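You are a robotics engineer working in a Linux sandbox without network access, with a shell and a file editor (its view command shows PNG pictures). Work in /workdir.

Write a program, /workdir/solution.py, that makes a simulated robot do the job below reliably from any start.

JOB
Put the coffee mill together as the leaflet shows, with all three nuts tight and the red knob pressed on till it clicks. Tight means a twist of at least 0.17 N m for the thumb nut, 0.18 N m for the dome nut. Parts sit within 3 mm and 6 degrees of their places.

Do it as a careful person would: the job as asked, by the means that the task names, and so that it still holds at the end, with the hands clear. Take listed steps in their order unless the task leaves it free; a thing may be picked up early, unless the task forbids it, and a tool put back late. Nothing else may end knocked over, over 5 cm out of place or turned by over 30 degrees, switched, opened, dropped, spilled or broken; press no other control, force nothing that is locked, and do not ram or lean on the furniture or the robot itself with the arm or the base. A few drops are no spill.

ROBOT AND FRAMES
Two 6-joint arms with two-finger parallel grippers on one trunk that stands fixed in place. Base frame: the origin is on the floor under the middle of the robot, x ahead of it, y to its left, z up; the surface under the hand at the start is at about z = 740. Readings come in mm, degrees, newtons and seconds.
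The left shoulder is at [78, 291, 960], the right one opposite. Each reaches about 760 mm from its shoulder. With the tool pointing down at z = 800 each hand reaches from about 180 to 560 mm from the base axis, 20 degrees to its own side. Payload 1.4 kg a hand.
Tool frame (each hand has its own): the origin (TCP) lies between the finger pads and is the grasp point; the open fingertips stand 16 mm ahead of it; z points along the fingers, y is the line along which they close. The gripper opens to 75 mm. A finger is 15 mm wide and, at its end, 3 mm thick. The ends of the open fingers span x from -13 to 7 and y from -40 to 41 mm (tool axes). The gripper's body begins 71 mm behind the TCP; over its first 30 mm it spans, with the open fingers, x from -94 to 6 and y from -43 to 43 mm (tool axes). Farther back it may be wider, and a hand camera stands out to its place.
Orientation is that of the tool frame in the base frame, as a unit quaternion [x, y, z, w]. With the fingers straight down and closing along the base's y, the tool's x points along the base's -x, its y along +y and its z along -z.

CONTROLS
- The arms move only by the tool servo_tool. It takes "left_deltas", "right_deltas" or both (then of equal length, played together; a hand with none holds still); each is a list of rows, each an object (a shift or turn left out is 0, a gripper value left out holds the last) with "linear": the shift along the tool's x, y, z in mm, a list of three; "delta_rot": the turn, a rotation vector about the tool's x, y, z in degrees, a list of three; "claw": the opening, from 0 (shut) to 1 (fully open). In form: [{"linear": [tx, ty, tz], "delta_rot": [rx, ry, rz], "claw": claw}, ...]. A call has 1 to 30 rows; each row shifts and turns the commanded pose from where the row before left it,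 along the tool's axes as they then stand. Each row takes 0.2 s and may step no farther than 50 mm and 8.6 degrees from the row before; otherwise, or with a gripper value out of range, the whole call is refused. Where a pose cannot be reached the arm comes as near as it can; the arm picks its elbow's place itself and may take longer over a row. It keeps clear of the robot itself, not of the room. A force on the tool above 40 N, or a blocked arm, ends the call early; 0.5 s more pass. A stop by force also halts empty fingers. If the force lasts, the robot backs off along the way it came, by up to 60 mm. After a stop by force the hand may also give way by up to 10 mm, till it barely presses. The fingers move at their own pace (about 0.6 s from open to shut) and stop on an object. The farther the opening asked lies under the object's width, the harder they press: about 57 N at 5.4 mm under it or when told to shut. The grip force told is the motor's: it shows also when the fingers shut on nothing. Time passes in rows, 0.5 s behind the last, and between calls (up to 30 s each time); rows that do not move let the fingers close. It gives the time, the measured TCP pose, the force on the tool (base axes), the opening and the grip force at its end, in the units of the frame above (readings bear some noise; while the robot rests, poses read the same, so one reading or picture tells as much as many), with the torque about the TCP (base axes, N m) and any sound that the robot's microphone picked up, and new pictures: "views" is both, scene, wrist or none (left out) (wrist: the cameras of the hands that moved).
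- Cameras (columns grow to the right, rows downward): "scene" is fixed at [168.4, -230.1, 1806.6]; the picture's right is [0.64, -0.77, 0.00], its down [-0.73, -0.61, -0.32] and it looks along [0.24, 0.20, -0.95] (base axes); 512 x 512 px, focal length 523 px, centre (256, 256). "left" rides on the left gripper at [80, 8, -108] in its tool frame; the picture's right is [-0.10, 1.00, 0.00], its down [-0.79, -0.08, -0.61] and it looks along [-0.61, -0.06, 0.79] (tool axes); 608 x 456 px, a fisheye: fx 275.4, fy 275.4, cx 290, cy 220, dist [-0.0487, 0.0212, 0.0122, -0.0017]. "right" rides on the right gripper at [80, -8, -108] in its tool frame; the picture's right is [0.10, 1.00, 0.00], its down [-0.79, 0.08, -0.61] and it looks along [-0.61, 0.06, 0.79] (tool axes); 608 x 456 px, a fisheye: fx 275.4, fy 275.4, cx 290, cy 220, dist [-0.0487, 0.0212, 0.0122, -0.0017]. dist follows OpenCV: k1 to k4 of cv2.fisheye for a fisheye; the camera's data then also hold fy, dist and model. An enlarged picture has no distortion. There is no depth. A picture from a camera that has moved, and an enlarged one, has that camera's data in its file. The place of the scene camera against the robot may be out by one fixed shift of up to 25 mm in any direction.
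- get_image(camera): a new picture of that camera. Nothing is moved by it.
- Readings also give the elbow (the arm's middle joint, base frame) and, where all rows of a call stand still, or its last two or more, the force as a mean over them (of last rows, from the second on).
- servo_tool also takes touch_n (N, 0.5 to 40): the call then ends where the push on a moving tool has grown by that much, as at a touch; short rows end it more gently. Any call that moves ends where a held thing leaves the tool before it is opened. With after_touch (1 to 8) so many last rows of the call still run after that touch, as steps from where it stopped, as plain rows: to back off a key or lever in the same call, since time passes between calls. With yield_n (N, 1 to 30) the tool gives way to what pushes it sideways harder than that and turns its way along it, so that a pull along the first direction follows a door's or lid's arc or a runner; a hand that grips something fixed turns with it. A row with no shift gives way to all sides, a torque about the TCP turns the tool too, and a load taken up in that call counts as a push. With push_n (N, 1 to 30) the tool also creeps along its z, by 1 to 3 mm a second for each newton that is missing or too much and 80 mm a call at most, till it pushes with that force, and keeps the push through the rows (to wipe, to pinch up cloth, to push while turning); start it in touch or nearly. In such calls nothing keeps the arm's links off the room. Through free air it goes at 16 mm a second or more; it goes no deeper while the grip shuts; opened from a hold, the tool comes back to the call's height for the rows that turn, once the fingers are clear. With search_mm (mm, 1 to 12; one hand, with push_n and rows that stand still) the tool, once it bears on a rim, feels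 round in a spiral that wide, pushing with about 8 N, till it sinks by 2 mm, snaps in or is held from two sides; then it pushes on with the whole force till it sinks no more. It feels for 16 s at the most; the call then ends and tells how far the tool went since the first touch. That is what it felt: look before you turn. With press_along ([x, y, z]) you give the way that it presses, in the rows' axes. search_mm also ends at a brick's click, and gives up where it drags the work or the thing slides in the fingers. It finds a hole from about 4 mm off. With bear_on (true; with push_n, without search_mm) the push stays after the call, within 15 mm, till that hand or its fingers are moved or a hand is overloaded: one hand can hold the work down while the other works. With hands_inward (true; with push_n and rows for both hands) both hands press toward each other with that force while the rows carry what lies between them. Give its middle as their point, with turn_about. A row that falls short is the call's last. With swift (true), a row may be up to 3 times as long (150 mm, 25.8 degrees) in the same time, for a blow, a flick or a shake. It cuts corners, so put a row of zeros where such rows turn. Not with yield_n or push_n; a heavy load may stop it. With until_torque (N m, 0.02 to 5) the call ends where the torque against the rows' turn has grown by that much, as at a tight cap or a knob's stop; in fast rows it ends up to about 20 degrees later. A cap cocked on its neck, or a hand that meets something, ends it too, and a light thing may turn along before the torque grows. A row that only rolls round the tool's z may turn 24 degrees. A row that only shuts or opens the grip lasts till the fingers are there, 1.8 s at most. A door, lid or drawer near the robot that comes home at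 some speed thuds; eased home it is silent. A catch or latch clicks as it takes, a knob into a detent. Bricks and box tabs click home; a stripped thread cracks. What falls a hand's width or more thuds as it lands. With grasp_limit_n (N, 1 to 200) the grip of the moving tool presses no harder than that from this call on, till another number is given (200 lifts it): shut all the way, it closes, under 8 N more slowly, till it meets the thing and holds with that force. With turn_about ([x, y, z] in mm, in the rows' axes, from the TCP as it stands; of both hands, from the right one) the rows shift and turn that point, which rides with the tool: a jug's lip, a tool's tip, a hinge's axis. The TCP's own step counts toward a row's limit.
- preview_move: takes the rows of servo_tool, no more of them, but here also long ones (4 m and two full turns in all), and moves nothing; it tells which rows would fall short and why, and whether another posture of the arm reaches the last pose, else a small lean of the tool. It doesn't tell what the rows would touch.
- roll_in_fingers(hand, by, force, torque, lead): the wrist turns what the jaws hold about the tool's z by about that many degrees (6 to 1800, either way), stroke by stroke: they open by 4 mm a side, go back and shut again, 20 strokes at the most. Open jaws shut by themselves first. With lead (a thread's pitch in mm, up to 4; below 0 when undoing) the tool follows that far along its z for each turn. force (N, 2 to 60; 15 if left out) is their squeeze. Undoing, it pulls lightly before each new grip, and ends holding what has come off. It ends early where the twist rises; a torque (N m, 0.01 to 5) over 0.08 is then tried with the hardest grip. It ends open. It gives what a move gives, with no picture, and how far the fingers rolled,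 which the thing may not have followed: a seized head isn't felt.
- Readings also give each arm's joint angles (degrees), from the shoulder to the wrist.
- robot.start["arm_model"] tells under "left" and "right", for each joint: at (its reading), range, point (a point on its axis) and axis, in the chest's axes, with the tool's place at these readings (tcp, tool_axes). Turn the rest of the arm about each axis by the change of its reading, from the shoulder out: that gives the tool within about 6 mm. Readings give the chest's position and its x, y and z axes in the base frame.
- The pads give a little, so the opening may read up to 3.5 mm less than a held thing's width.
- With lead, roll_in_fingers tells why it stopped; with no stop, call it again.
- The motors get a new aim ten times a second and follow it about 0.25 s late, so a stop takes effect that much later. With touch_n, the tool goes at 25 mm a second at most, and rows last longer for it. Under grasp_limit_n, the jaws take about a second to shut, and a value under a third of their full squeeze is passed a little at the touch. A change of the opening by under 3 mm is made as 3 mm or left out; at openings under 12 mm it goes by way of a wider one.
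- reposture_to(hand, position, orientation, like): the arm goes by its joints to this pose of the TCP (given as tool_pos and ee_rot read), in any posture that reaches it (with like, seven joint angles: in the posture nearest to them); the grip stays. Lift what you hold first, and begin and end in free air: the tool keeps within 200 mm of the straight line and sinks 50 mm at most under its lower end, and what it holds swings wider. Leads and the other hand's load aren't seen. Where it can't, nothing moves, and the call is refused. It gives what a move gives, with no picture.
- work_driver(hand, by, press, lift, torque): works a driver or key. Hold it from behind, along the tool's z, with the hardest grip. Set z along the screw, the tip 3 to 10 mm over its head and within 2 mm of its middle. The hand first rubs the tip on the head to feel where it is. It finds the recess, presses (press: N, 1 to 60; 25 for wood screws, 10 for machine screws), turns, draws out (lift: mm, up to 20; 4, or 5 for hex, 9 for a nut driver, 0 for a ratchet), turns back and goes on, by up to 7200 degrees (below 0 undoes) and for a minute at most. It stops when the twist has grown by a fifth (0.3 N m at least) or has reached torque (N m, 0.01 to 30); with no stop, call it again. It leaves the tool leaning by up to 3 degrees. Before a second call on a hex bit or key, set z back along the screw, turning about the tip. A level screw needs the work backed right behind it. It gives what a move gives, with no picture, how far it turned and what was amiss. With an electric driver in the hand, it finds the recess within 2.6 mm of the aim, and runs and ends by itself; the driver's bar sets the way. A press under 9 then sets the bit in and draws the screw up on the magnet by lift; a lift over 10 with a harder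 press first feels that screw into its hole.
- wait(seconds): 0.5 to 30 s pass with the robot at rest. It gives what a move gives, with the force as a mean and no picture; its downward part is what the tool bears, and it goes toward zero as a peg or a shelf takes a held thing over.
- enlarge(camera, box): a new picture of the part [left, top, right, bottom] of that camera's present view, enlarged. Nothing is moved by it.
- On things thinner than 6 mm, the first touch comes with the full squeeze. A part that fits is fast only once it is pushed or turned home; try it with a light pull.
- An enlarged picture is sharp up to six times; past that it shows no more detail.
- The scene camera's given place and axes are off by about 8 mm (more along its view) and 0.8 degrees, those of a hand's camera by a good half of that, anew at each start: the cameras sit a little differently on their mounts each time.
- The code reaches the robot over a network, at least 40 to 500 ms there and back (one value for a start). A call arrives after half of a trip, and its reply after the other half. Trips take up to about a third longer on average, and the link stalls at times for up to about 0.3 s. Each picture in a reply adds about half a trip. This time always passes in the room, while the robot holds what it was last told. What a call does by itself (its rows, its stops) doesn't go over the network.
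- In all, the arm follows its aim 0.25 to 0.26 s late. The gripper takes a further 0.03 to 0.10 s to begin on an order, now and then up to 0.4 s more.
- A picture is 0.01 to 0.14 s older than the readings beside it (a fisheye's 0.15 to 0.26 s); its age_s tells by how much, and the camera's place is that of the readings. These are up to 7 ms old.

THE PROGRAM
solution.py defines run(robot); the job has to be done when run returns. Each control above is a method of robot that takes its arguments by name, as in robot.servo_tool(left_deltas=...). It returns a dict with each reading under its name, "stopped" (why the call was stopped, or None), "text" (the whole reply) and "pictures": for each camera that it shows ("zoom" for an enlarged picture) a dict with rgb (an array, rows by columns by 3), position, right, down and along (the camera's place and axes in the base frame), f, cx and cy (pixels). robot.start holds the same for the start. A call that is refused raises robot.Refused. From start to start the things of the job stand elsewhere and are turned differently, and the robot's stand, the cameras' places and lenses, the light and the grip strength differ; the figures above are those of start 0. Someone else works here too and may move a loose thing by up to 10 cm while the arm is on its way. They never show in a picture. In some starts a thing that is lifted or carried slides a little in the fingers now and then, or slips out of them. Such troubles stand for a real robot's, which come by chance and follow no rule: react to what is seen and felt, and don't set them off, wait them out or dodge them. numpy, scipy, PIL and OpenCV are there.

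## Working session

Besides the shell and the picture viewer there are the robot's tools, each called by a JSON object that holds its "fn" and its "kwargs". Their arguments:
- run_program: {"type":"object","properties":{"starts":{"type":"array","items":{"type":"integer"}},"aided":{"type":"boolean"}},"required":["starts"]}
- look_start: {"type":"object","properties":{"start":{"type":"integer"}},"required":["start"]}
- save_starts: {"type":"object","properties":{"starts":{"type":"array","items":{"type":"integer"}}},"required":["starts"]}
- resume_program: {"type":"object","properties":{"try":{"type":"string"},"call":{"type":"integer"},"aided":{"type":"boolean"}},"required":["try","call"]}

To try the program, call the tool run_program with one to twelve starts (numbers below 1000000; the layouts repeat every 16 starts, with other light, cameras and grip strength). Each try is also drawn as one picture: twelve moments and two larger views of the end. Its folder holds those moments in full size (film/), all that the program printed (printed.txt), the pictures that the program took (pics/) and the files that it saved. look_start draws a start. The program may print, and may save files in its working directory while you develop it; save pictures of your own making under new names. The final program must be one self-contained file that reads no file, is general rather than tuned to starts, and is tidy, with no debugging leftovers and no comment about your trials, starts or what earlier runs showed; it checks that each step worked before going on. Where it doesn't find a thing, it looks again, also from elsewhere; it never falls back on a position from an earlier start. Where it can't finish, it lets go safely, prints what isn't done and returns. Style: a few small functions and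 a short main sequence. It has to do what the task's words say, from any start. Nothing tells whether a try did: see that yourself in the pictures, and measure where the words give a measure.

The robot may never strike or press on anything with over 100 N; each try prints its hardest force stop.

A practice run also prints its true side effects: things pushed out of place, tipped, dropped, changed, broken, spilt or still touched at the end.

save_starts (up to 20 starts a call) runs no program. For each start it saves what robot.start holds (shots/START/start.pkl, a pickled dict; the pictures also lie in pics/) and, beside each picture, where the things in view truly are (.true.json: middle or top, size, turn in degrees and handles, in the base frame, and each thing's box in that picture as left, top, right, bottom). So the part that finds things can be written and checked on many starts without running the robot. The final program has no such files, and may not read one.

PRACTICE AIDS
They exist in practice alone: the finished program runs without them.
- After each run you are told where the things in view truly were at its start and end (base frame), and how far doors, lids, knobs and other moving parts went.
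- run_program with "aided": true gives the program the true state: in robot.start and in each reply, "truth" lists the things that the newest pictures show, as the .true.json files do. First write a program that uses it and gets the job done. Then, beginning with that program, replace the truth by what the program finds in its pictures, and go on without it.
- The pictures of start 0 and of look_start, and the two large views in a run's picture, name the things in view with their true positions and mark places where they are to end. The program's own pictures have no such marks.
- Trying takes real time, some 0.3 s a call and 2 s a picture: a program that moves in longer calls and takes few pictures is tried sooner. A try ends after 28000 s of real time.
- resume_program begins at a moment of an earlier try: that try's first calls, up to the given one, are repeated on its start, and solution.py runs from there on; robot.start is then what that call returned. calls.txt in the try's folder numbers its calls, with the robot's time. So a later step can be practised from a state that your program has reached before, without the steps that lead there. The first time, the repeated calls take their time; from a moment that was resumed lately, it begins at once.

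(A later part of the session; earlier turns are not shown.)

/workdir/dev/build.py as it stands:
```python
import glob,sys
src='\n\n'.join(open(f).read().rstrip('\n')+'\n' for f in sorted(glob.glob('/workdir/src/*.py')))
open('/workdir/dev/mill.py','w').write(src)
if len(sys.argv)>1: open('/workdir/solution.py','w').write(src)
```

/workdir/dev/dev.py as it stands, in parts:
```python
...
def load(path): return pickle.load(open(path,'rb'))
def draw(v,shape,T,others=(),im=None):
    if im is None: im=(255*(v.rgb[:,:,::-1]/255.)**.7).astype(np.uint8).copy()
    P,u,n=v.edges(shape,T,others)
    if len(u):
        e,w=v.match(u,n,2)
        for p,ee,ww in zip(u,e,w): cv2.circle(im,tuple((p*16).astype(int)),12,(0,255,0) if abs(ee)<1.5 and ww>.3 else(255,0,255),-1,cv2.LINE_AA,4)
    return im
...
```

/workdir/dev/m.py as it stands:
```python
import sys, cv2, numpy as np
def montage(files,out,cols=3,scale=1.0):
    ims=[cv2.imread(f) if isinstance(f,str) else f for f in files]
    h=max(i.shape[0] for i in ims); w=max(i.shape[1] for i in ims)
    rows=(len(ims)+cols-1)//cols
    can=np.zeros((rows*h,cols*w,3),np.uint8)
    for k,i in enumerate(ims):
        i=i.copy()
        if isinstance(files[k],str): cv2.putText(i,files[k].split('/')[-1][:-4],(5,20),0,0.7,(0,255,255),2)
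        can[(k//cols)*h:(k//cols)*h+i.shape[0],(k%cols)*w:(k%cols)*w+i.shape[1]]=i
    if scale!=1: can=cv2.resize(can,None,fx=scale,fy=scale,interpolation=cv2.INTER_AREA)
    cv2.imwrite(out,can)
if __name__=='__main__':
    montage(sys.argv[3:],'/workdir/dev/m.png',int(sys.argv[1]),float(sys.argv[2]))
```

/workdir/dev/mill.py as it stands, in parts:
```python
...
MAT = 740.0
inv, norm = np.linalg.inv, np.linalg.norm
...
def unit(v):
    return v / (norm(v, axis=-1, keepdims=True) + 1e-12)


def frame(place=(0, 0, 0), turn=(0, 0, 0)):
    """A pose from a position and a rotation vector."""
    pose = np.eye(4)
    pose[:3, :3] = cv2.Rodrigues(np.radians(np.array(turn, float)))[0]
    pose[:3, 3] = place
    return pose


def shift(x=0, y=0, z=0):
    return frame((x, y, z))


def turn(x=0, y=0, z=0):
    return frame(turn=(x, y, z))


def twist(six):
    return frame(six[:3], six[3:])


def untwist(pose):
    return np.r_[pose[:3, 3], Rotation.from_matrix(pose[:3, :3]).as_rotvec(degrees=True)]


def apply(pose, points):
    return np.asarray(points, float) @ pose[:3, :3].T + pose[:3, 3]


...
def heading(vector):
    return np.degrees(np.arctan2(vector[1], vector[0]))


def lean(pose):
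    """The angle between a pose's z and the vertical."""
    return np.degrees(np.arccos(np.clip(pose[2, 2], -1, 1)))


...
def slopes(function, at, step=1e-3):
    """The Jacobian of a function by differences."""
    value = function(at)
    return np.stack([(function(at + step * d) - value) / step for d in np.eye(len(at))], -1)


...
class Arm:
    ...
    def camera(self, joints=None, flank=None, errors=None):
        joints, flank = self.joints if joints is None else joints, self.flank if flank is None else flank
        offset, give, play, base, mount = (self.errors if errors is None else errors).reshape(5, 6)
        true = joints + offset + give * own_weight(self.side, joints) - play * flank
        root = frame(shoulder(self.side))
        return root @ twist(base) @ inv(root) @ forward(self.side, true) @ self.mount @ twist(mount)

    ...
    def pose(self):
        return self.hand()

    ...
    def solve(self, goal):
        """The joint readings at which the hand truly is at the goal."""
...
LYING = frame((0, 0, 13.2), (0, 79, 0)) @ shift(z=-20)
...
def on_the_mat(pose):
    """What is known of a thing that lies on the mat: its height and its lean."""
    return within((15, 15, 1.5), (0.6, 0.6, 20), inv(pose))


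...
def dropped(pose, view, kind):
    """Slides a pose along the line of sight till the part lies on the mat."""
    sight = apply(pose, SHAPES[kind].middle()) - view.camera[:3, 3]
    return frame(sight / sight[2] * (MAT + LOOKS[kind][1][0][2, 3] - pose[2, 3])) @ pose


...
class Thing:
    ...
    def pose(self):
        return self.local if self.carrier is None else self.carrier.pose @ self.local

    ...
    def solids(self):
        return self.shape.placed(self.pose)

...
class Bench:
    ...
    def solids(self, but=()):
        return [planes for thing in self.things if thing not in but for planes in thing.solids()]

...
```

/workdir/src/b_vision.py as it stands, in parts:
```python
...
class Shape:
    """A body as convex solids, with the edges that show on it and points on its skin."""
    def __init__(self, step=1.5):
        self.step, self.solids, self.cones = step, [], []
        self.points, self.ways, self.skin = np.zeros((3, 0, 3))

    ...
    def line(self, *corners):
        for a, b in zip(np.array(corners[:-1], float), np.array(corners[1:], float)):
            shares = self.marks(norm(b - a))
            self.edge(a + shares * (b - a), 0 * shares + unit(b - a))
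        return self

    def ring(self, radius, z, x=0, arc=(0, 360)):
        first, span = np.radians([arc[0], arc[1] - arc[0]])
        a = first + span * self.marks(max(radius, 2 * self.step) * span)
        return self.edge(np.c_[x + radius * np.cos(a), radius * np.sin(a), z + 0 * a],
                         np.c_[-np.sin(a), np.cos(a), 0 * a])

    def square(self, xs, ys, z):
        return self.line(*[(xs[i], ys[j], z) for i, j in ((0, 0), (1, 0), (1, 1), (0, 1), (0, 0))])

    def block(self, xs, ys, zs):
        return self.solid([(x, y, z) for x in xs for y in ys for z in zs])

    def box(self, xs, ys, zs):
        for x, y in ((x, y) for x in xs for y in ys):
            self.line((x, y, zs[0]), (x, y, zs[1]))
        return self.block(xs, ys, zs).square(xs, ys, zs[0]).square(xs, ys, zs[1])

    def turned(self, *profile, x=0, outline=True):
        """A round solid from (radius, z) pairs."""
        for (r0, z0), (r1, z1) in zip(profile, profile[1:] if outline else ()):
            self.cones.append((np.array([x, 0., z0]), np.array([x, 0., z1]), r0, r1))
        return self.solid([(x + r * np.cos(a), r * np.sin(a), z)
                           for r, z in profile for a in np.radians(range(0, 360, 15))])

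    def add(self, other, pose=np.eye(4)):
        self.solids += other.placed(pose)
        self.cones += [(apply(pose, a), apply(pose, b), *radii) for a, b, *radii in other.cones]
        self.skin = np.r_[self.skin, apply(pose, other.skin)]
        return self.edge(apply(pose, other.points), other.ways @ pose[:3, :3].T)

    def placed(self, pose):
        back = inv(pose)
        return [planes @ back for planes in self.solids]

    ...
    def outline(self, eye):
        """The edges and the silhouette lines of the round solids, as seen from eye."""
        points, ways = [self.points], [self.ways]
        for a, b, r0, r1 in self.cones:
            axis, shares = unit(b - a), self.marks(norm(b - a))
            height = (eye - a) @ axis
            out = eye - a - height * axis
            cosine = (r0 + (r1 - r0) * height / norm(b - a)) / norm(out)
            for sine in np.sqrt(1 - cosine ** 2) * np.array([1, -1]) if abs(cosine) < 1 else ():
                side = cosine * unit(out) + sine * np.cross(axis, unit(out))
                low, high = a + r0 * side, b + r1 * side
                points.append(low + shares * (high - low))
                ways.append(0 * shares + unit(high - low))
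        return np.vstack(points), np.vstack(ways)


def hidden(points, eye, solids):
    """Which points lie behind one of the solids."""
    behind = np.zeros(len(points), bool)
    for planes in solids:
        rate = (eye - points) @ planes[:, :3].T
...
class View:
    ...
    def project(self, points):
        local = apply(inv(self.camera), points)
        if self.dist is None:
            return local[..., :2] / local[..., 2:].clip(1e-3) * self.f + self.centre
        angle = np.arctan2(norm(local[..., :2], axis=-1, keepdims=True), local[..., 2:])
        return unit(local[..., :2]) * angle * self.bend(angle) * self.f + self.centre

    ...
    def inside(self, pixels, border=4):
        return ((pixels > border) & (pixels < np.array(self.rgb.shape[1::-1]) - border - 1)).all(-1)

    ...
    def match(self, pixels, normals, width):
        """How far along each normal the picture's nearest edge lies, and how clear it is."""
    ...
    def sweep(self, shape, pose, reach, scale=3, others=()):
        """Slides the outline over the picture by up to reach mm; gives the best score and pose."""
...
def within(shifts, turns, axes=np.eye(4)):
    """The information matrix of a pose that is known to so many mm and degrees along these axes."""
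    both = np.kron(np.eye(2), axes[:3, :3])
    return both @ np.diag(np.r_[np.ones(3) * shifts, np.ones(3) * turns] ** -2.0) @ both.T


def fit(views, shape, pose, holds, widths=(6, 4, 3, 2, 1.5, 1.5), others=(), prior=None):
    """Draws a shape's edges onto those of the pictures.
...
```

View /workdir/dev/m.png

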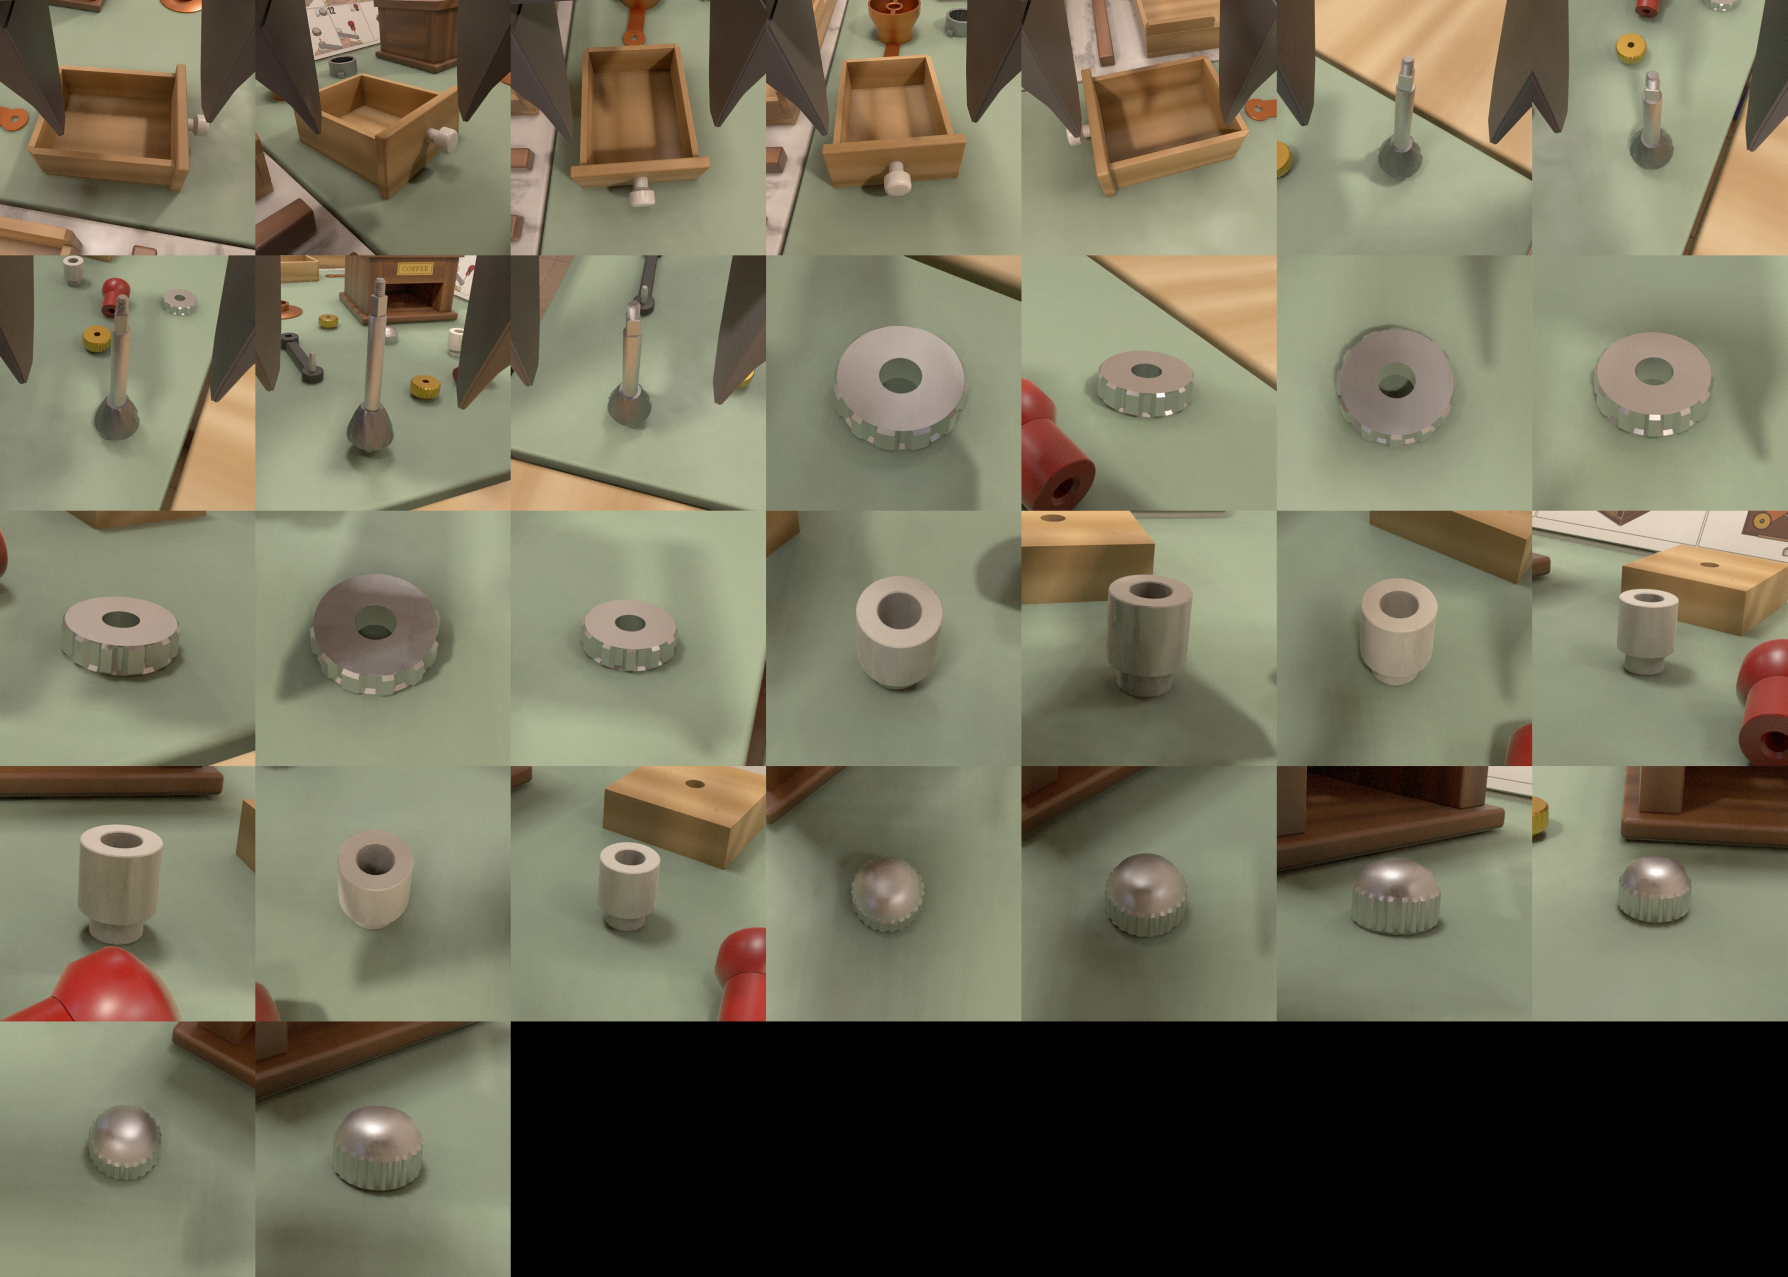

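```bash
cd /workdir; python - <<'EOF'
p='/workdir/src/b_vision.py'; s=open(p).read()
s=s.replace("self.step, self.solids, self.cones = step, [], []","self.step, self.solids, self.cones, self.rims = step, [], [], []")
s=s.replace('''    def add(self, other''','''    def rounded(self, *profile):
        """A smooth round solid, of which only the silhouette shows."""
        normals = np.r_[[(0, -1)], unit(np.diff(profile, axis=0)) @ [[0, -1], [1, 0]], [(0, 1)]]
        self.rims += [(Shape(self.step).ring(*corner), *pair) for corner, *pair in zip(profile, normals, normals[1:])]
        return self.turned(*profile)

    def add(self, other''')
s=s.replace('''                ways.append(0 * shares + unit(high - low))
''','''                ways.append(0 * shares + unit(high - low))
        for rim, below, above in self.rims:
            sights = eye - rim.points
            sights = np.c_[(sights[:, :2] * unit(rim.points[:, :2])).sum(1), sights[:, 2]]
            grazed = (sights @ below) * (sights @ above) < 0
            points.append(rim.points[grazed])
            ways.append(rim.ways[grazed])
''')
open(p,'w').write(s)
EOF
cat > dev/dimfit.py <<'EOF'
from dev import *
from m import montage
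def vis(v,S,T):
    eye=v.camera[:3,3]; P,W=S.outline(apply(inv(T),eye)); pl=apply(T,P); u=v.project(pl); r=v.project(apply(T,P+.1*W))-u
    k=np.flatnonzero(v.inside(u)&(norm(r,axis=1)*norm(pl-eye,axis=1)>.02*v.f)); k=k[~hidden(pl[k],eye,[*S.placed(T),*v.screens])]
    return P[k],u[k],unit(r[k])@[[0,1],[-1,0]],k,len(P)
def dimfit(build,p,fixed,groups,widths=(6,5,4,3,2,1.5,1.5,1.5),psig=.7,spin=False):
    """groups: list of lists of [view,T]"""
    p=dict(p); p0=dict(p); keys=[k for k in p if k not in fixed]
    for width in widths:
        S=build(p); Sd=[build({**p,k:p[k]+.0005}) for k in keys]
        Hp=np.eye(len(keys))/psig**2; gp=np.array([p0[k]-p[k] for k in keys])/psig**2; keep=[]; res=[]
        for g in groups:
            Ts=np.array([it[1] for it in g]); mean=Ts[0]@twist(np.median([untwist(inv(Ts[0])@T) for T in Ts],0))
            if not spin: mean=frame(mean[:3,3],(0,0,heading(mean[:3,0])))
            for it in g:
                v,T=it; P,u,n,idx,N=vis(v,S,T)
                if len(P)<10: continue
                e,w=v.match(u,n,width); eye=apply(inv(T),v.camera[:3,3])
                J=slopes(lambda x:(v.project(apply(T@twist(x),P))*n).sum(1),np.zeros(6),.01)
                Jp=[]
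                for s in Sd:
                    Q=s.outline(eye)[0]
                    Jp.append(((v.project(apply(T,Q[idx]))-u)*n).sum(1)/.0005 if len(Q)==N else 0*e)
                Jp=np.stack(Jp,1).clip(-40,40); k=w/(1+(e/(.7*width))**2)**2/6; Pr=within(.6,(.3,.3,1))
                A=J.T@(J*k[:,None])+Pr; B=J.T@(Jp*k[:,None]); a=J.T@(k*e)-Pr@untwist(inv(mean)@T)
                Hp+=Jp.T@(Jp*k[:,None])-B.T@np.linalg.solve(A,B); gp+=Jp.T@(k*e)-B.T@np.linalg.solve(A,a); keep.append((it,A,B,a)); res.append((w*(abs(e)<1.5)).mean())
        dp=np.linalg.solve(Hp,gp)
        for k,d in zip(keys,dp): p[k]+=d
        for it,A,B,a in keep: it[1]=it[1]@twist(np.linalg.solve(A,a-B@dp))
    print(' '.join(f'{k}={p[k]:.2f}'+('?' if s>.15 else '') for k,s in zip(keys,np.sqrt(np.diag(inv(Hp))))),'| found',np.round(res,2))
    for g in groups: print('   z',np.round([it[1][2,3]-MAT for it in g],1),'xy sd',np.std([it[1][:2,3] for it in g],0), 'lean',np.round([lean(it[1]) for it in g],1))
    return p
DATA=[load('../runs/015_start2/views.pkl')[1],load('../runs/016_start13/views.pkl')[1]]
def groups_of(kind,S,skip=()):
    G={}
    for r,out in enumerate(DATA):
        for i,(t,v) in enumerate(out):
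            if t.kind==kind and (r,i) not in skip:
                gs=[t.pose] if kind!='knob' else [frame(t.pose[:3,3]*[1,1,0]+[0,0,MAT])@shift()@turn(z=y)@LYING for y in range(0,360,10)]
                sw=max((v.sweep(S,g,22,3) for g in gs),key=lambda x:x[0])[1]
                sw=dropped(sw,v,kind)
                T,f,_=fit([v],S,sw,on_the_mat(sw),(10,8,6,4,3,2))
                G.setdefault(id(t),[]).append([v,T])
    return list(G.values())
def show(S,groups,n=3,size=420):
    items=[it for g in groups for it in g]; ims=[]
    for v,T in [items[i] for i in np.linspace(0,len(items)-1,n).astype(int)]:
        u=v.project(apply(T,S.skin)); c=(u.min(0)+u.max(0))/2; h=(u.max(0)-u.min(0)).max()/2+10
        im=draw(v,S,T); M=np.array([[-size/2/h,0,size/2*(1+c[0]/h)],[0,-size/2/h,size/2*(1+c[1]/h)]]); ims.append(cv2.warpAffine(im,M,(size,size)))
    return ims
EOF
cat > dev/parts1.py <<'EOF'
from dimfit import *
class P(dict):
    __getattr__=dict.__getitem__
M={}
def m(kind,fixed=(),skip=(),**p):
    def d(f): M[kind]=(lambda q:f(P(q)),p,fixed,skip)
    return d
@m('ring burr',R=20.5,Rt=20,h=22,ri=17.2,l=25.4,w=4.1,lh=9,z0=.3,l0=0,fixed=('h',))
def _(p):
    s=Shape(1).turned((p.R,.5),(p.R,21.5)).ring(p.R,p.z0).ring(p.Rt,p.h).ring(p.ri,p.h)
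    return s.box((20,p.l),(-p.w,p.w),(p.l0,p.lh)).box((-p.l,-20),(-p.w,p.w),(p.l0,p.lh))
@m('thumb nut',rb=6.9,zb=4.2,R=11.9,rt=11,h=14,ri=2.8,fixed=('h',))
def _(p): return Shape(1).turned((p.rb,0),(p.rb,p.zb)).turned((p.R,p.zb),(p.R,13)).ring(p.rb,0).ring(p.R,p.zb).ring(p.rt,p.h).ring(p.ri,p.h)
@m('bush',rb=7,zb=8.5,R=10,rt=9.7,h=27,ri=5.4,z0=.3,fixed=('h',),skip=((0,38),(0,39),(0,40)))
def _(p): return Shape(1).turned((p.rb,0),(p.rb,p.zb)).turned((p.R,p.zb),(p.R,26.5)).ring(p.rb,p.z0).ring(p.R,p.zb).ring(p.rt,p.h).ring(p.ri,p.h)
@m('lid',R=33,z1=2,rb=14.6,zb=5.2,rt=14.2,h=14,ri=10.75,fixed=('h',),skip=((0,17),))
def _(p): return Shape().turned((p.R,0),(p.R,p.z1),(p.rb,p.zb),outline=False).turned((p.rb,p.zb),(p.rb,13.5)).ring(p.R,0).ring(p.R,p.z1).ring(p.rb,p.zb).ring(p.rt,p.h).ring(p.ri,p.h)
@m('collar',R=16.2,z0=.7,rt=15.6,h=9,ri=5.3,fixed=('h',))
def _(p): return Shape(1).turned((p.R,p.z0),(p.R,8.3)).ring(p.R,p.z0).ring(p.rt,p.h).ring(p.ri,p.h)
@m('dome nut',R=12.3,z0=.7,z1=9.5,r1=11.3,r2=10,r3=7.5,r4=4,h=17.5)
def _(p): return Shape(1).turned((p.R,p.z0),(p.R,p.z1)).ring(p.R,p.z0).ring(p.R,p.z1).rounded((p.r1,10.5),(p.r2,13),(p.r3,15.5),(p.r4,17),(.5,p.h))
@m('knob',rs=10,zs=18,z1=24.5,R=14,z2=30,r3=11,z3=34.5,h=36,r4=6,fixed=('h',))
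def _(p): return Shape(1).turned((p.rs,0),(p.rs,p.zs)).ring(p.rs,0).ring(p.rs,p.zs).ring(4.5,0).rounded((p.rs,p.zs),(p.R,p.z1),(p.R,p.z2),(p.r3,p.z3),(p.r4,p.h))
@m('crank',R=10.8,h=10.7,q=3.64,R2=9.85,h2=8,L=82,rp=3,hp=25.5,rt=2.2,w=5.8,hb=6.8,z0=.3)
def _(p):
    s=Shape().turned((p.R,0),(p.R,p.h)).ring(p.R,p.z0).ring(p.R,p.h).square((-p.q,p.q),(-p.q,p.q),p.h)
    s.turned((p.R2,0),(p.R2,p.h2),x=p.L).ring(p.R2,p.z0,p.L).ring(p.R2,p.h2,p.L).turned((p.rp,8),(p.rp,24),x=p.L).ring(p.rt,p.hp,p.L).block((8,74),(-p.w,p.w),(0,p.hb))
    for y,z in((y,z) for y in(-p.w,p.w) for z in(p.z0,p.hb)): s.line((10,y,z),(72,y,z))
    return s
@m('spindle',rc=15.3,z0=10.3,z1=14.3,r2=7.3,z2=33,rs=5,z3=92.7,q=3.4,z4=103.7,rt=3,r5=2.2,h=113,fixed=('h',))
def _(p):
    s=Shape().turned((4,0),(4,10),outline=False).turned((p.rc,p.z0),(p.rc,p.z1),(p.r2,p.z2)).ring(p.rc,p.z0).ring(p.r2,p.z2).turned((p.rs,p.z2),(p.rs,p.z3)).ring(p.rs,p.z3)
    return s.box((-p.q,p.q),(-p.q,p.q),(p.z3,p.z4)).turned((p.rt,p.z4),(p.rt,112)).ring(p.r5,p.h)
@m('hopper',r0=24.8,z1=16.4,R=32.3,z2=34.7,h=46,ri=30,rb=10.9,zb=42,rh=8,w=8.9,re=11.8,L=67.9,t=3,rs=3.4,fixed=('h',))
def _(p):
    s=Shape(2).turned((p.r0,0),(p.r0,p.z1)).turned((p.r0,p.z1),(p.R,p.z2),(p.R,45.5)).ring(p.r0,p.t).ring(p.R,p.h).ring(p.ri,p.h).ring(p.rb,p.zb).ring(p.rh,p.zb)
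    s.solids[-1]=s.solids[-1]+[0,0,0,0]; s.solids[-1]=np.r_[s.solids[-1],[[0,0,1,-38]]]
    e=Shape(2).block((23,60),(-p.w,p.w),(0,p.t)).turned((p.re,0),(p.re,p.t),x=p.L,outline=False).ring(p.rs,p.t,p.L)
    for z in(0,p.t): e.ring(p.re,z,p.L,(-125,125)).line((24,p.w,z),(58,p.w,z)).line((24,-p.w,z),(58,-p.w,z))
    return s.add(e).add(e,turn(z=180))
@m('drawer',W=48,t=7.6,H=46,w=43.1,h=40,L=105.4,c=99,wc=38,wi=38.1,Li=100.3,rp=9,p0=10.2,p1=18.3,zp=25,z0=0)
def _(p):
    s=Shape(3).box((-p.W,p.W),(-p.t,0),(p.z0,p.H)).block((-p.w,p.w),(0,p.c),(0,p.h-.2))
    for z in(p.z0,p.h): s.line((-p.w,0,z),(-p.w,p.c,z)).line((p.w,0,z),(p.w,p.c,z)).line((-p.wc,p.L,z),(p.wc,p.L,z))
    s.line((-p.wi,0,p.h),(-p.wi,p.Li,p.h),(p.wi,p.Li,p.h),(p.wi,0,p.h))
    return s.add(Shape().turned((5,0),(5,9)).turned((p.rp,p.p0),(p.rp,p.p1)).ring(p.rp,p.p0).ring(p.rp-1,p.p1+1),frame((0,-p.t,p.zp),(90,0,0)))
if __name__=='__main__':
    ims=[]
    for k in sys.argv[1:] or M:
        b,p,fixed,skip=M[k]; G=groups_of(k,b(p),skip); print(k); q=dimfit(b,p,(),G,spin=k=='knob'); ims+=show(b(q),G)
    montage(ims,'m.png',6,.78)
EOF
cd dev; time python parts1.py
```

```text
ring burr
R=20.85 Rt=20.85 h=21.91? ri=17.53 l=25.64 w=4.09 lh=8.61? z0=0.19? l0=-0.36? | found [0.86 0.68 0.87 0.83]
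   z [-0.   0.6  0.7  0.3] xy sd [0.79 0.41] lean [0.1 0.1 0.2 0.3]
thumb nut
rb=6.93? zb=4.43? R=12.20 rt=11.52 h=13.88 ri=2.80 | found [0.81 0.71 0.88 0.81 0.85 0.82 0.86 0.82 0.81 0.89]
   z [0.2 0.2 0.3 0.3 0.1] xy sd [0.42 0.14] lean [0.1 0.1 0.1 0.  0.1]
   z [-0.1 -0.3 -0.   0.6  0.4] xy sd [0.6  0.54] lean [0.1 0.1 0.1 0.1 0.1]
bush
rb=7.11 zb=8.50? R=10.45 rt=10.48 h=26.96 ri=5.29 z0=0.16 | found [0.84 0.89 0.89 0.91 0.93 0.95 0.92]
   z [-0.3 -0.5  0.2 -0.1  0.  -0.1 -0. ] xy sd [0.62 0.42] lean [0.2 0.1 0.2 0.2 0.2 0.1 0.1]
lid
R=33.86 z1=1.85 rb=14.90 zb=4.87 rt=14.43 h=13.89 ri=11.05 | found [0.94 0.97 0.94 0.83 0.95]
   z [0.8 0.9 1.  1.  1. ] xy sd [0.73 0.37] lean [0.1 0.2 0.2 0.2 0.3]
collar
R=16.80 z0=-0.62? rt=15.70 h=9.17? ri=5.22 | found [0.36 0.41 0.29 0.31 0.34 0.32 0.39 0.33 0.34 0.33]
   z [2.  1.6 2. ] xy sd [0.27 0.53] lean [0. 0. 0.]
   z [1.3 1.1 1.2 1.9 1.2 1.4 1.6] xy sd [0.63 0.42] lean [0.  0.  0.  0.  0.1 0.  0. ]
dome nut
R=12.49 z0=0.52 z1=9.58 r1=11.35 r2=10.21 r3=7.79? r4=4.50? h=17.50? | found [0.43 0.54 0.48 0.63 0.41 0.56]
   z [-0.1  0.8  0.2  1.2  0.3  1. ] xy sd [0.91 0.2 ] lean [0.1 0.  0.1 0.1 0.  0.1]
knob
rs=10.04 zs=18.05 z1=24.46? R=14.08 z2=31.21 r3=10.64? z3=34.21? h=35.94? r4=6.08? | found [0.79 0.91 0.79 0.24 0.5  0.45 0.74]
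   z [ 8.6  8.7  8.6 10.9  8.1  9.3  9.4] xy sd [0.63 1.15] lean [77.6 77.9 77.9 77.8 78.  77.7 78.2]
crank
R=10.80 h=11.13? q=3.64 R2=9.81 h2=7.75? L=81.93? rp=2.95 hp=25.09? rt=1.94 w=5.87 hb=6.63? z0=0.11? | found [0.83 0.91 0.88 0.9  0.85]
   z [0.6 0.8 1.4 1.1 1.2] xy sd [0.65 0.38] lean [0.  0.1 0.1 0.  0. ]
spindle
rc=15.26 z0=10.93? z1=14.78? r2=7.37 z2=33.21? rs=4.98 z3=92.77? q=3.30 z4=103.34? rt=2.98 r5=1.98 h=112.52? | found [0.94 0.92 0.91 0.91 0.9  0.93 0.92]
   z [0.6 0.4] xy sd [0.15 0.23] lean [0. 0.]
   z [ 0.1 -0.1  0.   0.5  0.3] xy sd [0.7  0.37] lean [0.5 0.2 0.2 0.  0.1]
hopper
r0=25.25 z1=16.26? R=32.95 z2=34.31? h=45.89 ri=30.36 rb=11.03 zb=41.47? rh=7.37 w=8.86 re=11.79 L=67.92 t=2.51 rs=3.51 | found [0.9  0.85 0.94 0.91 0.86 0.88]
   z [-0.1  0.5 -0.1 -0.  -0.1 -0.1] xy sd [0.71 0.16] lean [0.  0.1 0.1 0.2 0.3 0.3]
drawer
W=47.56 t=7.57 H=46.03? w=43.09 h=39.33? L=105.56? c=99.00? wc=38.00? wi=38.24 Li=100.58? rp=8.89 p0=10.14 p1=18.17 zp=25.55? z0=0.84? | found [0.87 0.98 0.91 0.95 0.99 0.95 0.94]
   z [-2.1 -1.7] xy sd [0.4  0.24] lean [0.2 0.3]
   z [-1.9 -1.5 -2.1 -2.  -2.1] xy sd [0.87 0.23] lean [0.2 0.2 0.1 0.2 0.2]
real	0m22.884s
user	0m22.276s
sys	0m0.603s
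```

View /workdir/dev/m.png

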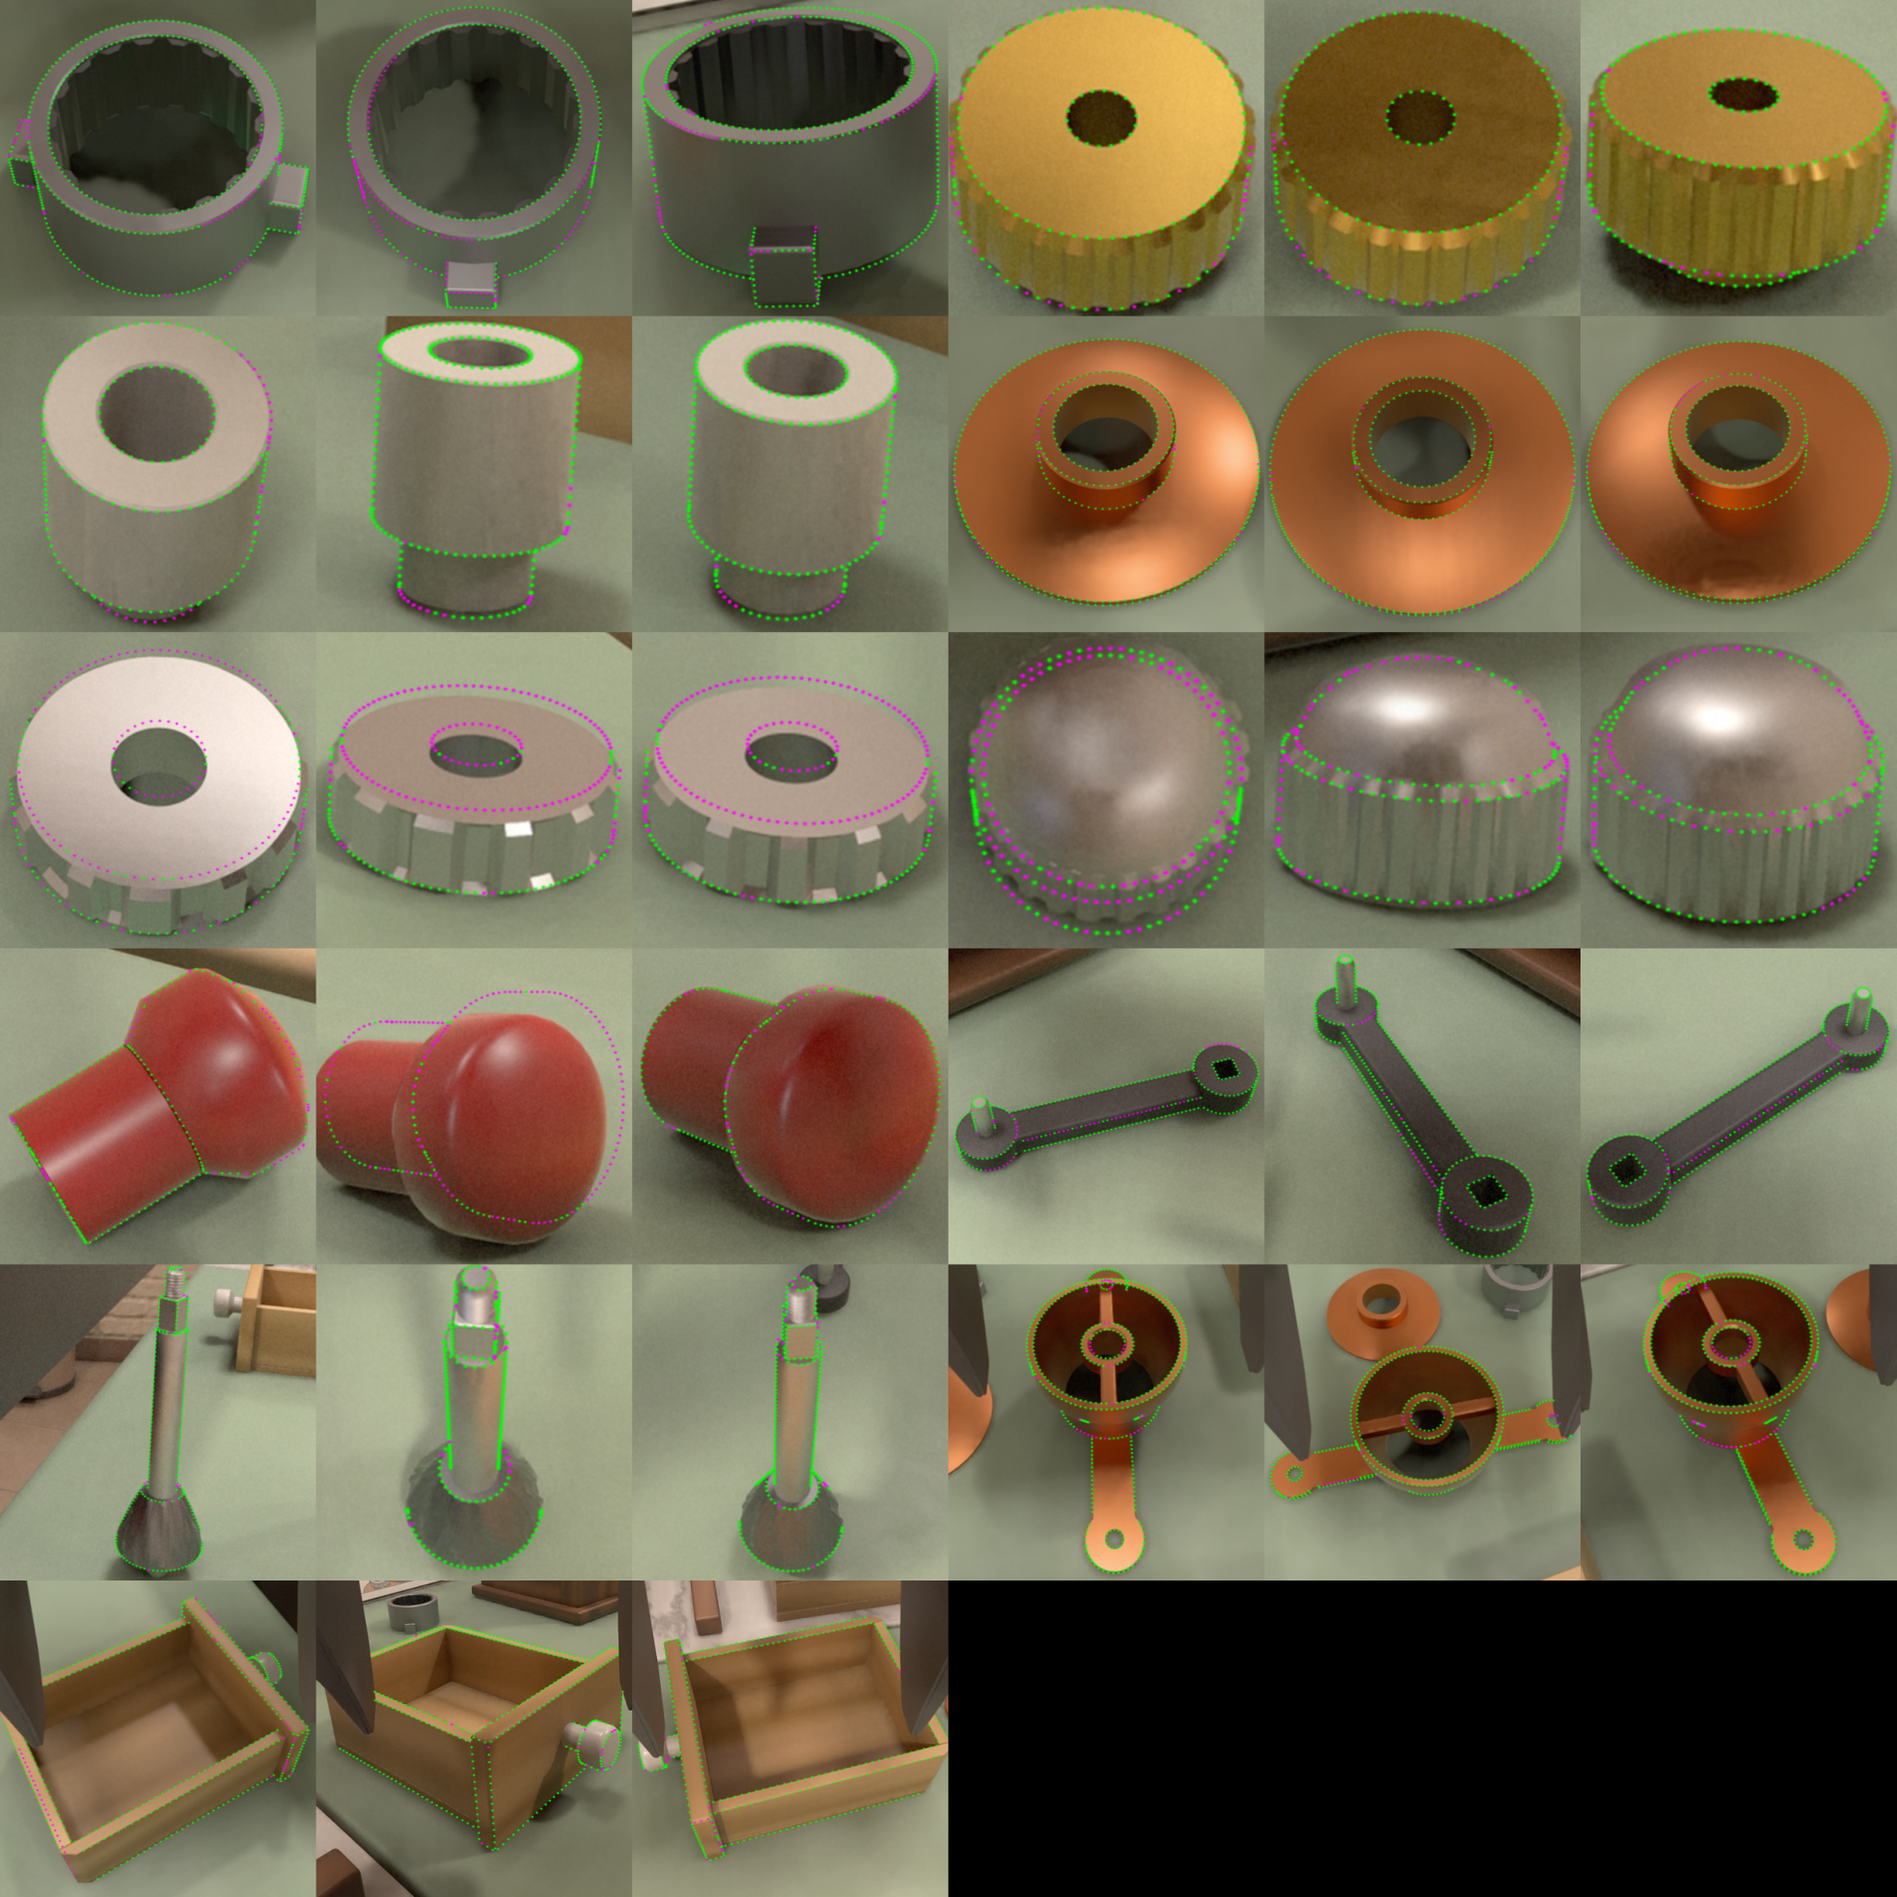

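```bash
cd /workdir/dev; python - <<'EOF'
s=open('dimfit.py').read()
s=s.replace("""                sw=max((v.sweep(S,g,22,3) for g in gs),key=lambda x:x[0])[1]
                sw=dropped(sw,v,kind)
                T,f,_=fit([v],S,sw,on_the_mat(sw),(10,8,6,4,3,2))
""","""                sw=sorted((v.sweep(S,g,8,sc) for g in gs for sc in(2,3,4)),key=lambda x:-x[0])[:4]
                T,f,_=max((fit([v],S,dropped(s,v,kind),on_the_mat(s),(4,3,2,2)) for _,s in sw),key=lambda r:r[1])
""").replace("widths=(6,5,4,3,2,1.5,1.5,1.5)","widths=(4,3,3,2,2,1.5,1.5,1.5)")
open('dimfit.py','w').write(s)
s=open('parts1.py').read()
s=s.replace("""R=16.2,z0=.7,rt=15.6,h=9,ri=5.3,fixed=('h',))
def _(p): return Shape(1).turned((p.R,p.z0),(p.R,8.3))""","""R=16.2,z0=.7,rt=15.6,h=9,ri=5.3,fixed=('h',))
def _(p): return Shape(1).turned((p.R,p.z0),(p.R,8),outline=False)""")
s=s.replace("R=12.3,z0=.7,z1=9.5,r1=11.3,r2=10,r3=7.5,r4=4,h=17.5","R=12.3,z0=.7,z1=10,r1=11.5,r2=10.3,r3=7.8,r4=4.5,h=17.5")
s=s.replace("turned((p.R,p.z0),(p.R,p.z1)).ring(p.R,p.z0).ring(p.R,p.z1).rounded((p.r1,10.5),","turned((p.R,p.z0),(p.R,9.2)).ring(p.R,p.z0).ring(p.r1,p.z1).rounded((p.r1,p.z1),")
s=s.replace("rs=10,zs=18,z1=24.5,R=14,z2=30,r3=11,z3=34.5,h=36,r4=6","rs=10,zs=18,z1=24.5,R=14,z2=31.3,r3=10.6,z3=34.8,h=36,r4=3,r0=10.3").replace("rounded((p.rs,p.zs)","rounded((p.r0,p.zs)")
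s=s.replace("ims+=show(b(q),G)","ims+=show(b(q),G,6)")
open('parts1.py','w').write(s)
EOF
python parts1.py collar "dome nut" knob
```

```text
collar
R=16.62 z0=-0.63? rt=15.69 h=9.34? ri=5.28 | found [0.3  0.31 0.34 0.3  0.32 0.36 0.27 0.28 0.33 0.29]
   z [1.  1.  1.3] xy sd [0.09 0.44] lean [0. 0. 0.]
   z [0.8 1.  0.9 1.5 1.  1.  1.4] xy sd [0.62 0.42] lean [0.  0.1 0.  0.  0.1 0.  0. ]
dome nut
R=12.34 z0=0.77 z1=10.00? r1=11.53 r2=10.25 r3=7.80? r4=4.47? h=17.50? | found [0.49 0.41 0.57 0.61 0.48 0.51]
   z [-0.8 -0.4 -0.6  0.1 -0.2  0.2] xy sd [0.49 0.27] lean [0.  0.  0.1 0.1 0.  0. ]
knob
rs=4.62 zs=3.62 z1=24.31? R=12.02 z2=26.54 r3=11.98 z3=20.47 h=36.68? r4=3.20? r0=11.13 | found [0.34 0.34 0.16 0.24 0.14 0.25 0.2 ]
   z [16.9  9.2 20.4  9.9 13.5 14.6 16.2] xy sd [ 6.72 15.93] lean [75.6 76.3 75.6 75.4 75.5 75.7 75.2]
```

View /workdir/dev/m.png

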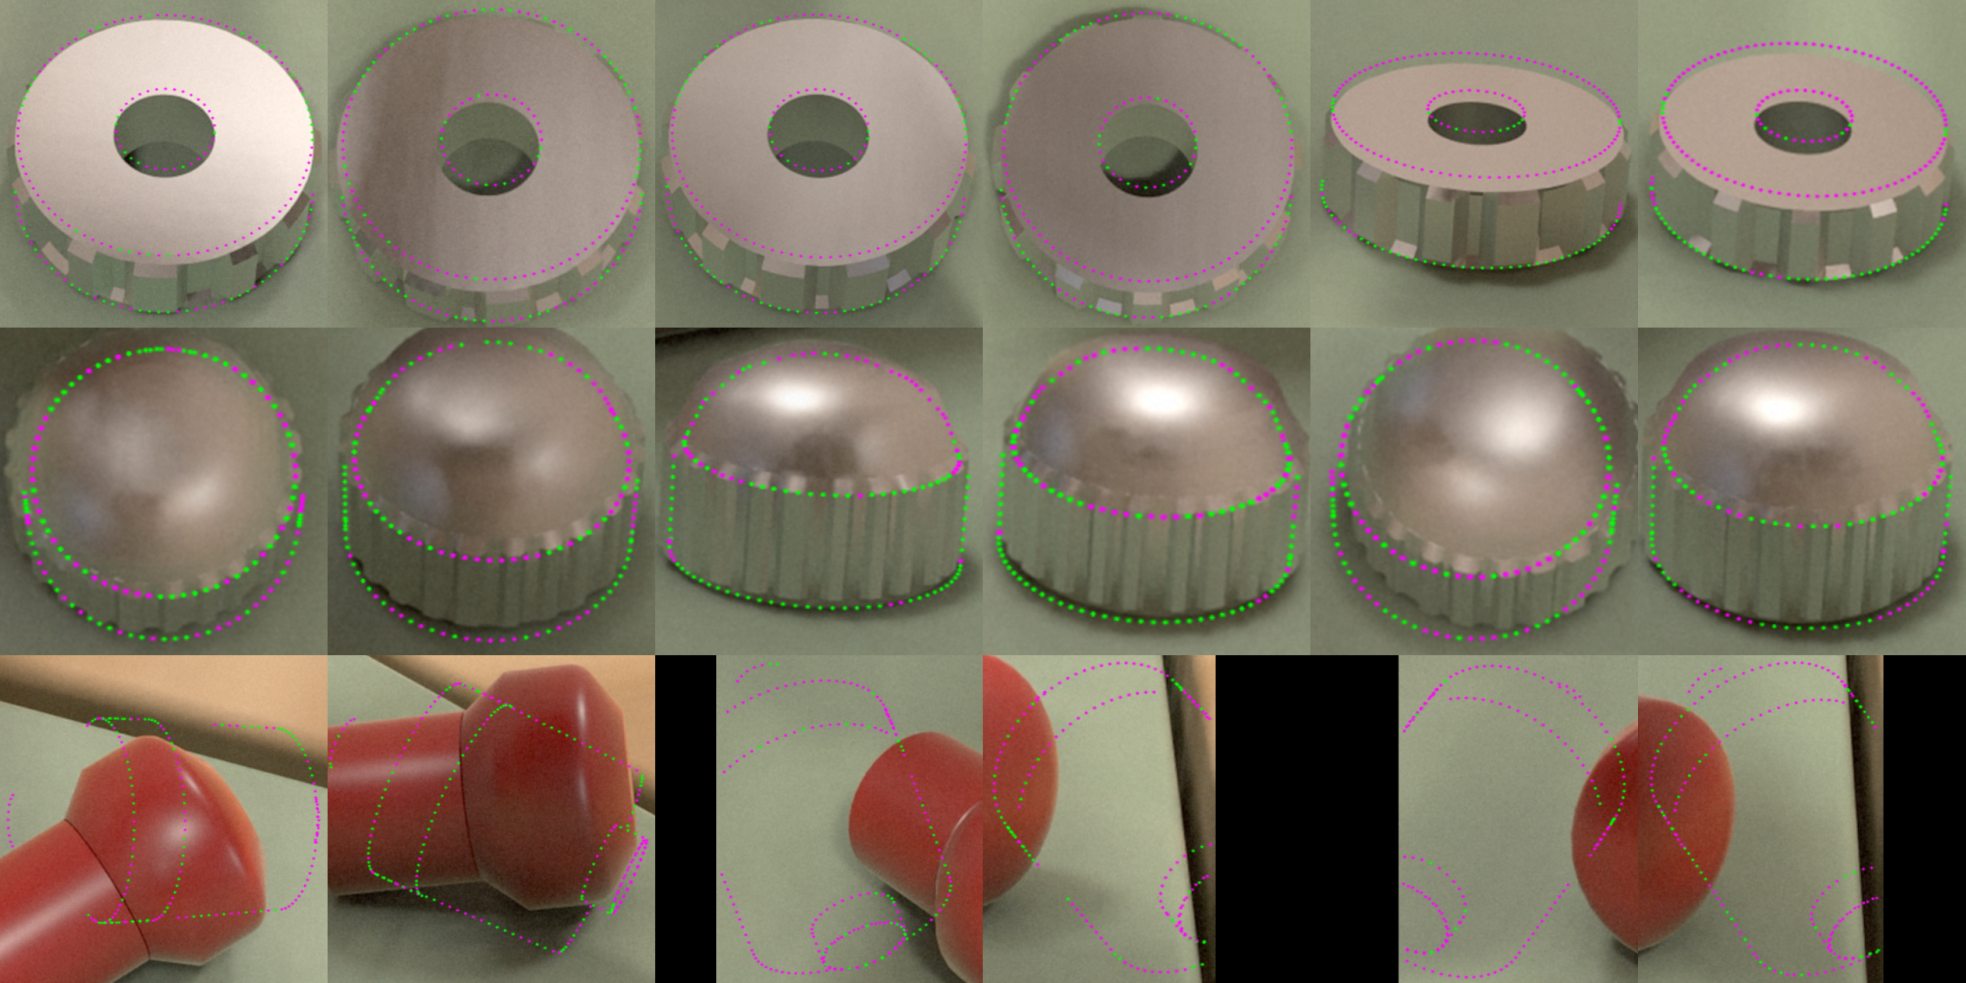

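```bash
cd /workdir/dev; cat > t.py <<'EOF'
from parts1 import *
b,p,_,_=M['collar']; S=b(p)
for t,v in DATA[1]:
    if t.kind=='collar':
        for sc in (2,3,4):
            s,T=v.sweep(S,t.pose,8,sc); T=dropped(T,v,'collar'); T2,f,_=fit([v],S,T,on_the_mat(T),(4,3,2,2))
            print('%.2f'%s,T[:3,3]-t.pose[:3,3],'%.2f'%f,T2[:3,3]-t.pose[:3,3],end=' | ')
        print()
EOF
python t.py
```

```text
0.37 [-3.72  1.56  0.  ] 0.82 [-4.02  3.3   3.48] | 0.44 [-3.26  1.36  0.  ] 0.82 [-4.02  3.3   3.48] | 0.52 [-3.1  1.3  0. ] 0.82 [-4.02  3.3   3.48] | 
0.46 [-2.73  1.54  0.  ] 0.91 [-5.77  3.12  1.82] | 0.51 [-2.46  1.38  0.  ] 0.91 [-5.76  3.12  1.81] | 0.52 [-2.19  1.23  0.  ] 0.91 [-5.76  3.12  1.81] | 
0.34 [-2.13  2.42  0.  ] 0.36 [-2.1   2.22 -0.06] | 0.38 [-3.97 -0.43  0.  ] 0.44 [-4.02 -0.53  1.32] | 0.43 [-3.3   0.02  0.  ] 0.52 [-4.1  -0.2   2.29] | 
0.40 [-2.28  0.59  0.  ] 0.85 [-4.71 -0.41  3.13] | 0.49 [-2.13  0.13  0.  ] 0.85 [-4.71 -0.41  3.13] | 0.54 [-2.2   0.36  0.  ] 0.85 [-4.71 -0.41  3.13] | 
0.61 [-1.66 -0.44  0.  ] 0.92 [-3.33 -3.37  1.74] | 0.64 [-1.41 -0.26  0.  ] 0.92 [-3.33 -3.37  1.73] | 0.68 [-1.44 -0.54  0.  ] 0.92 [-3.33 -3.37  1.73] | 
0.45 [-1.37  0.36  0.  ] 0.80 [-1.04 -1.86  3.22] | 0.52 [-1.36  0.23  0.  ] 0.80 [-1.04 -1.86  3.22] | 0.55 [-1.37  0.36  0.  ] 0.80 [-1.04 -1.86  3.22] | 
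0.52 [-2.64  0.81  0.  ] 0.91 [-5.84  0.04  2.37] | 0.57 [-2.06  0.82  0.  ] 0.91 [-5.83  0.04  2.37] | 0.58 [-2.53  0.53  0.  ] 0.91 [-5.84  0.04  2.37] | 
```

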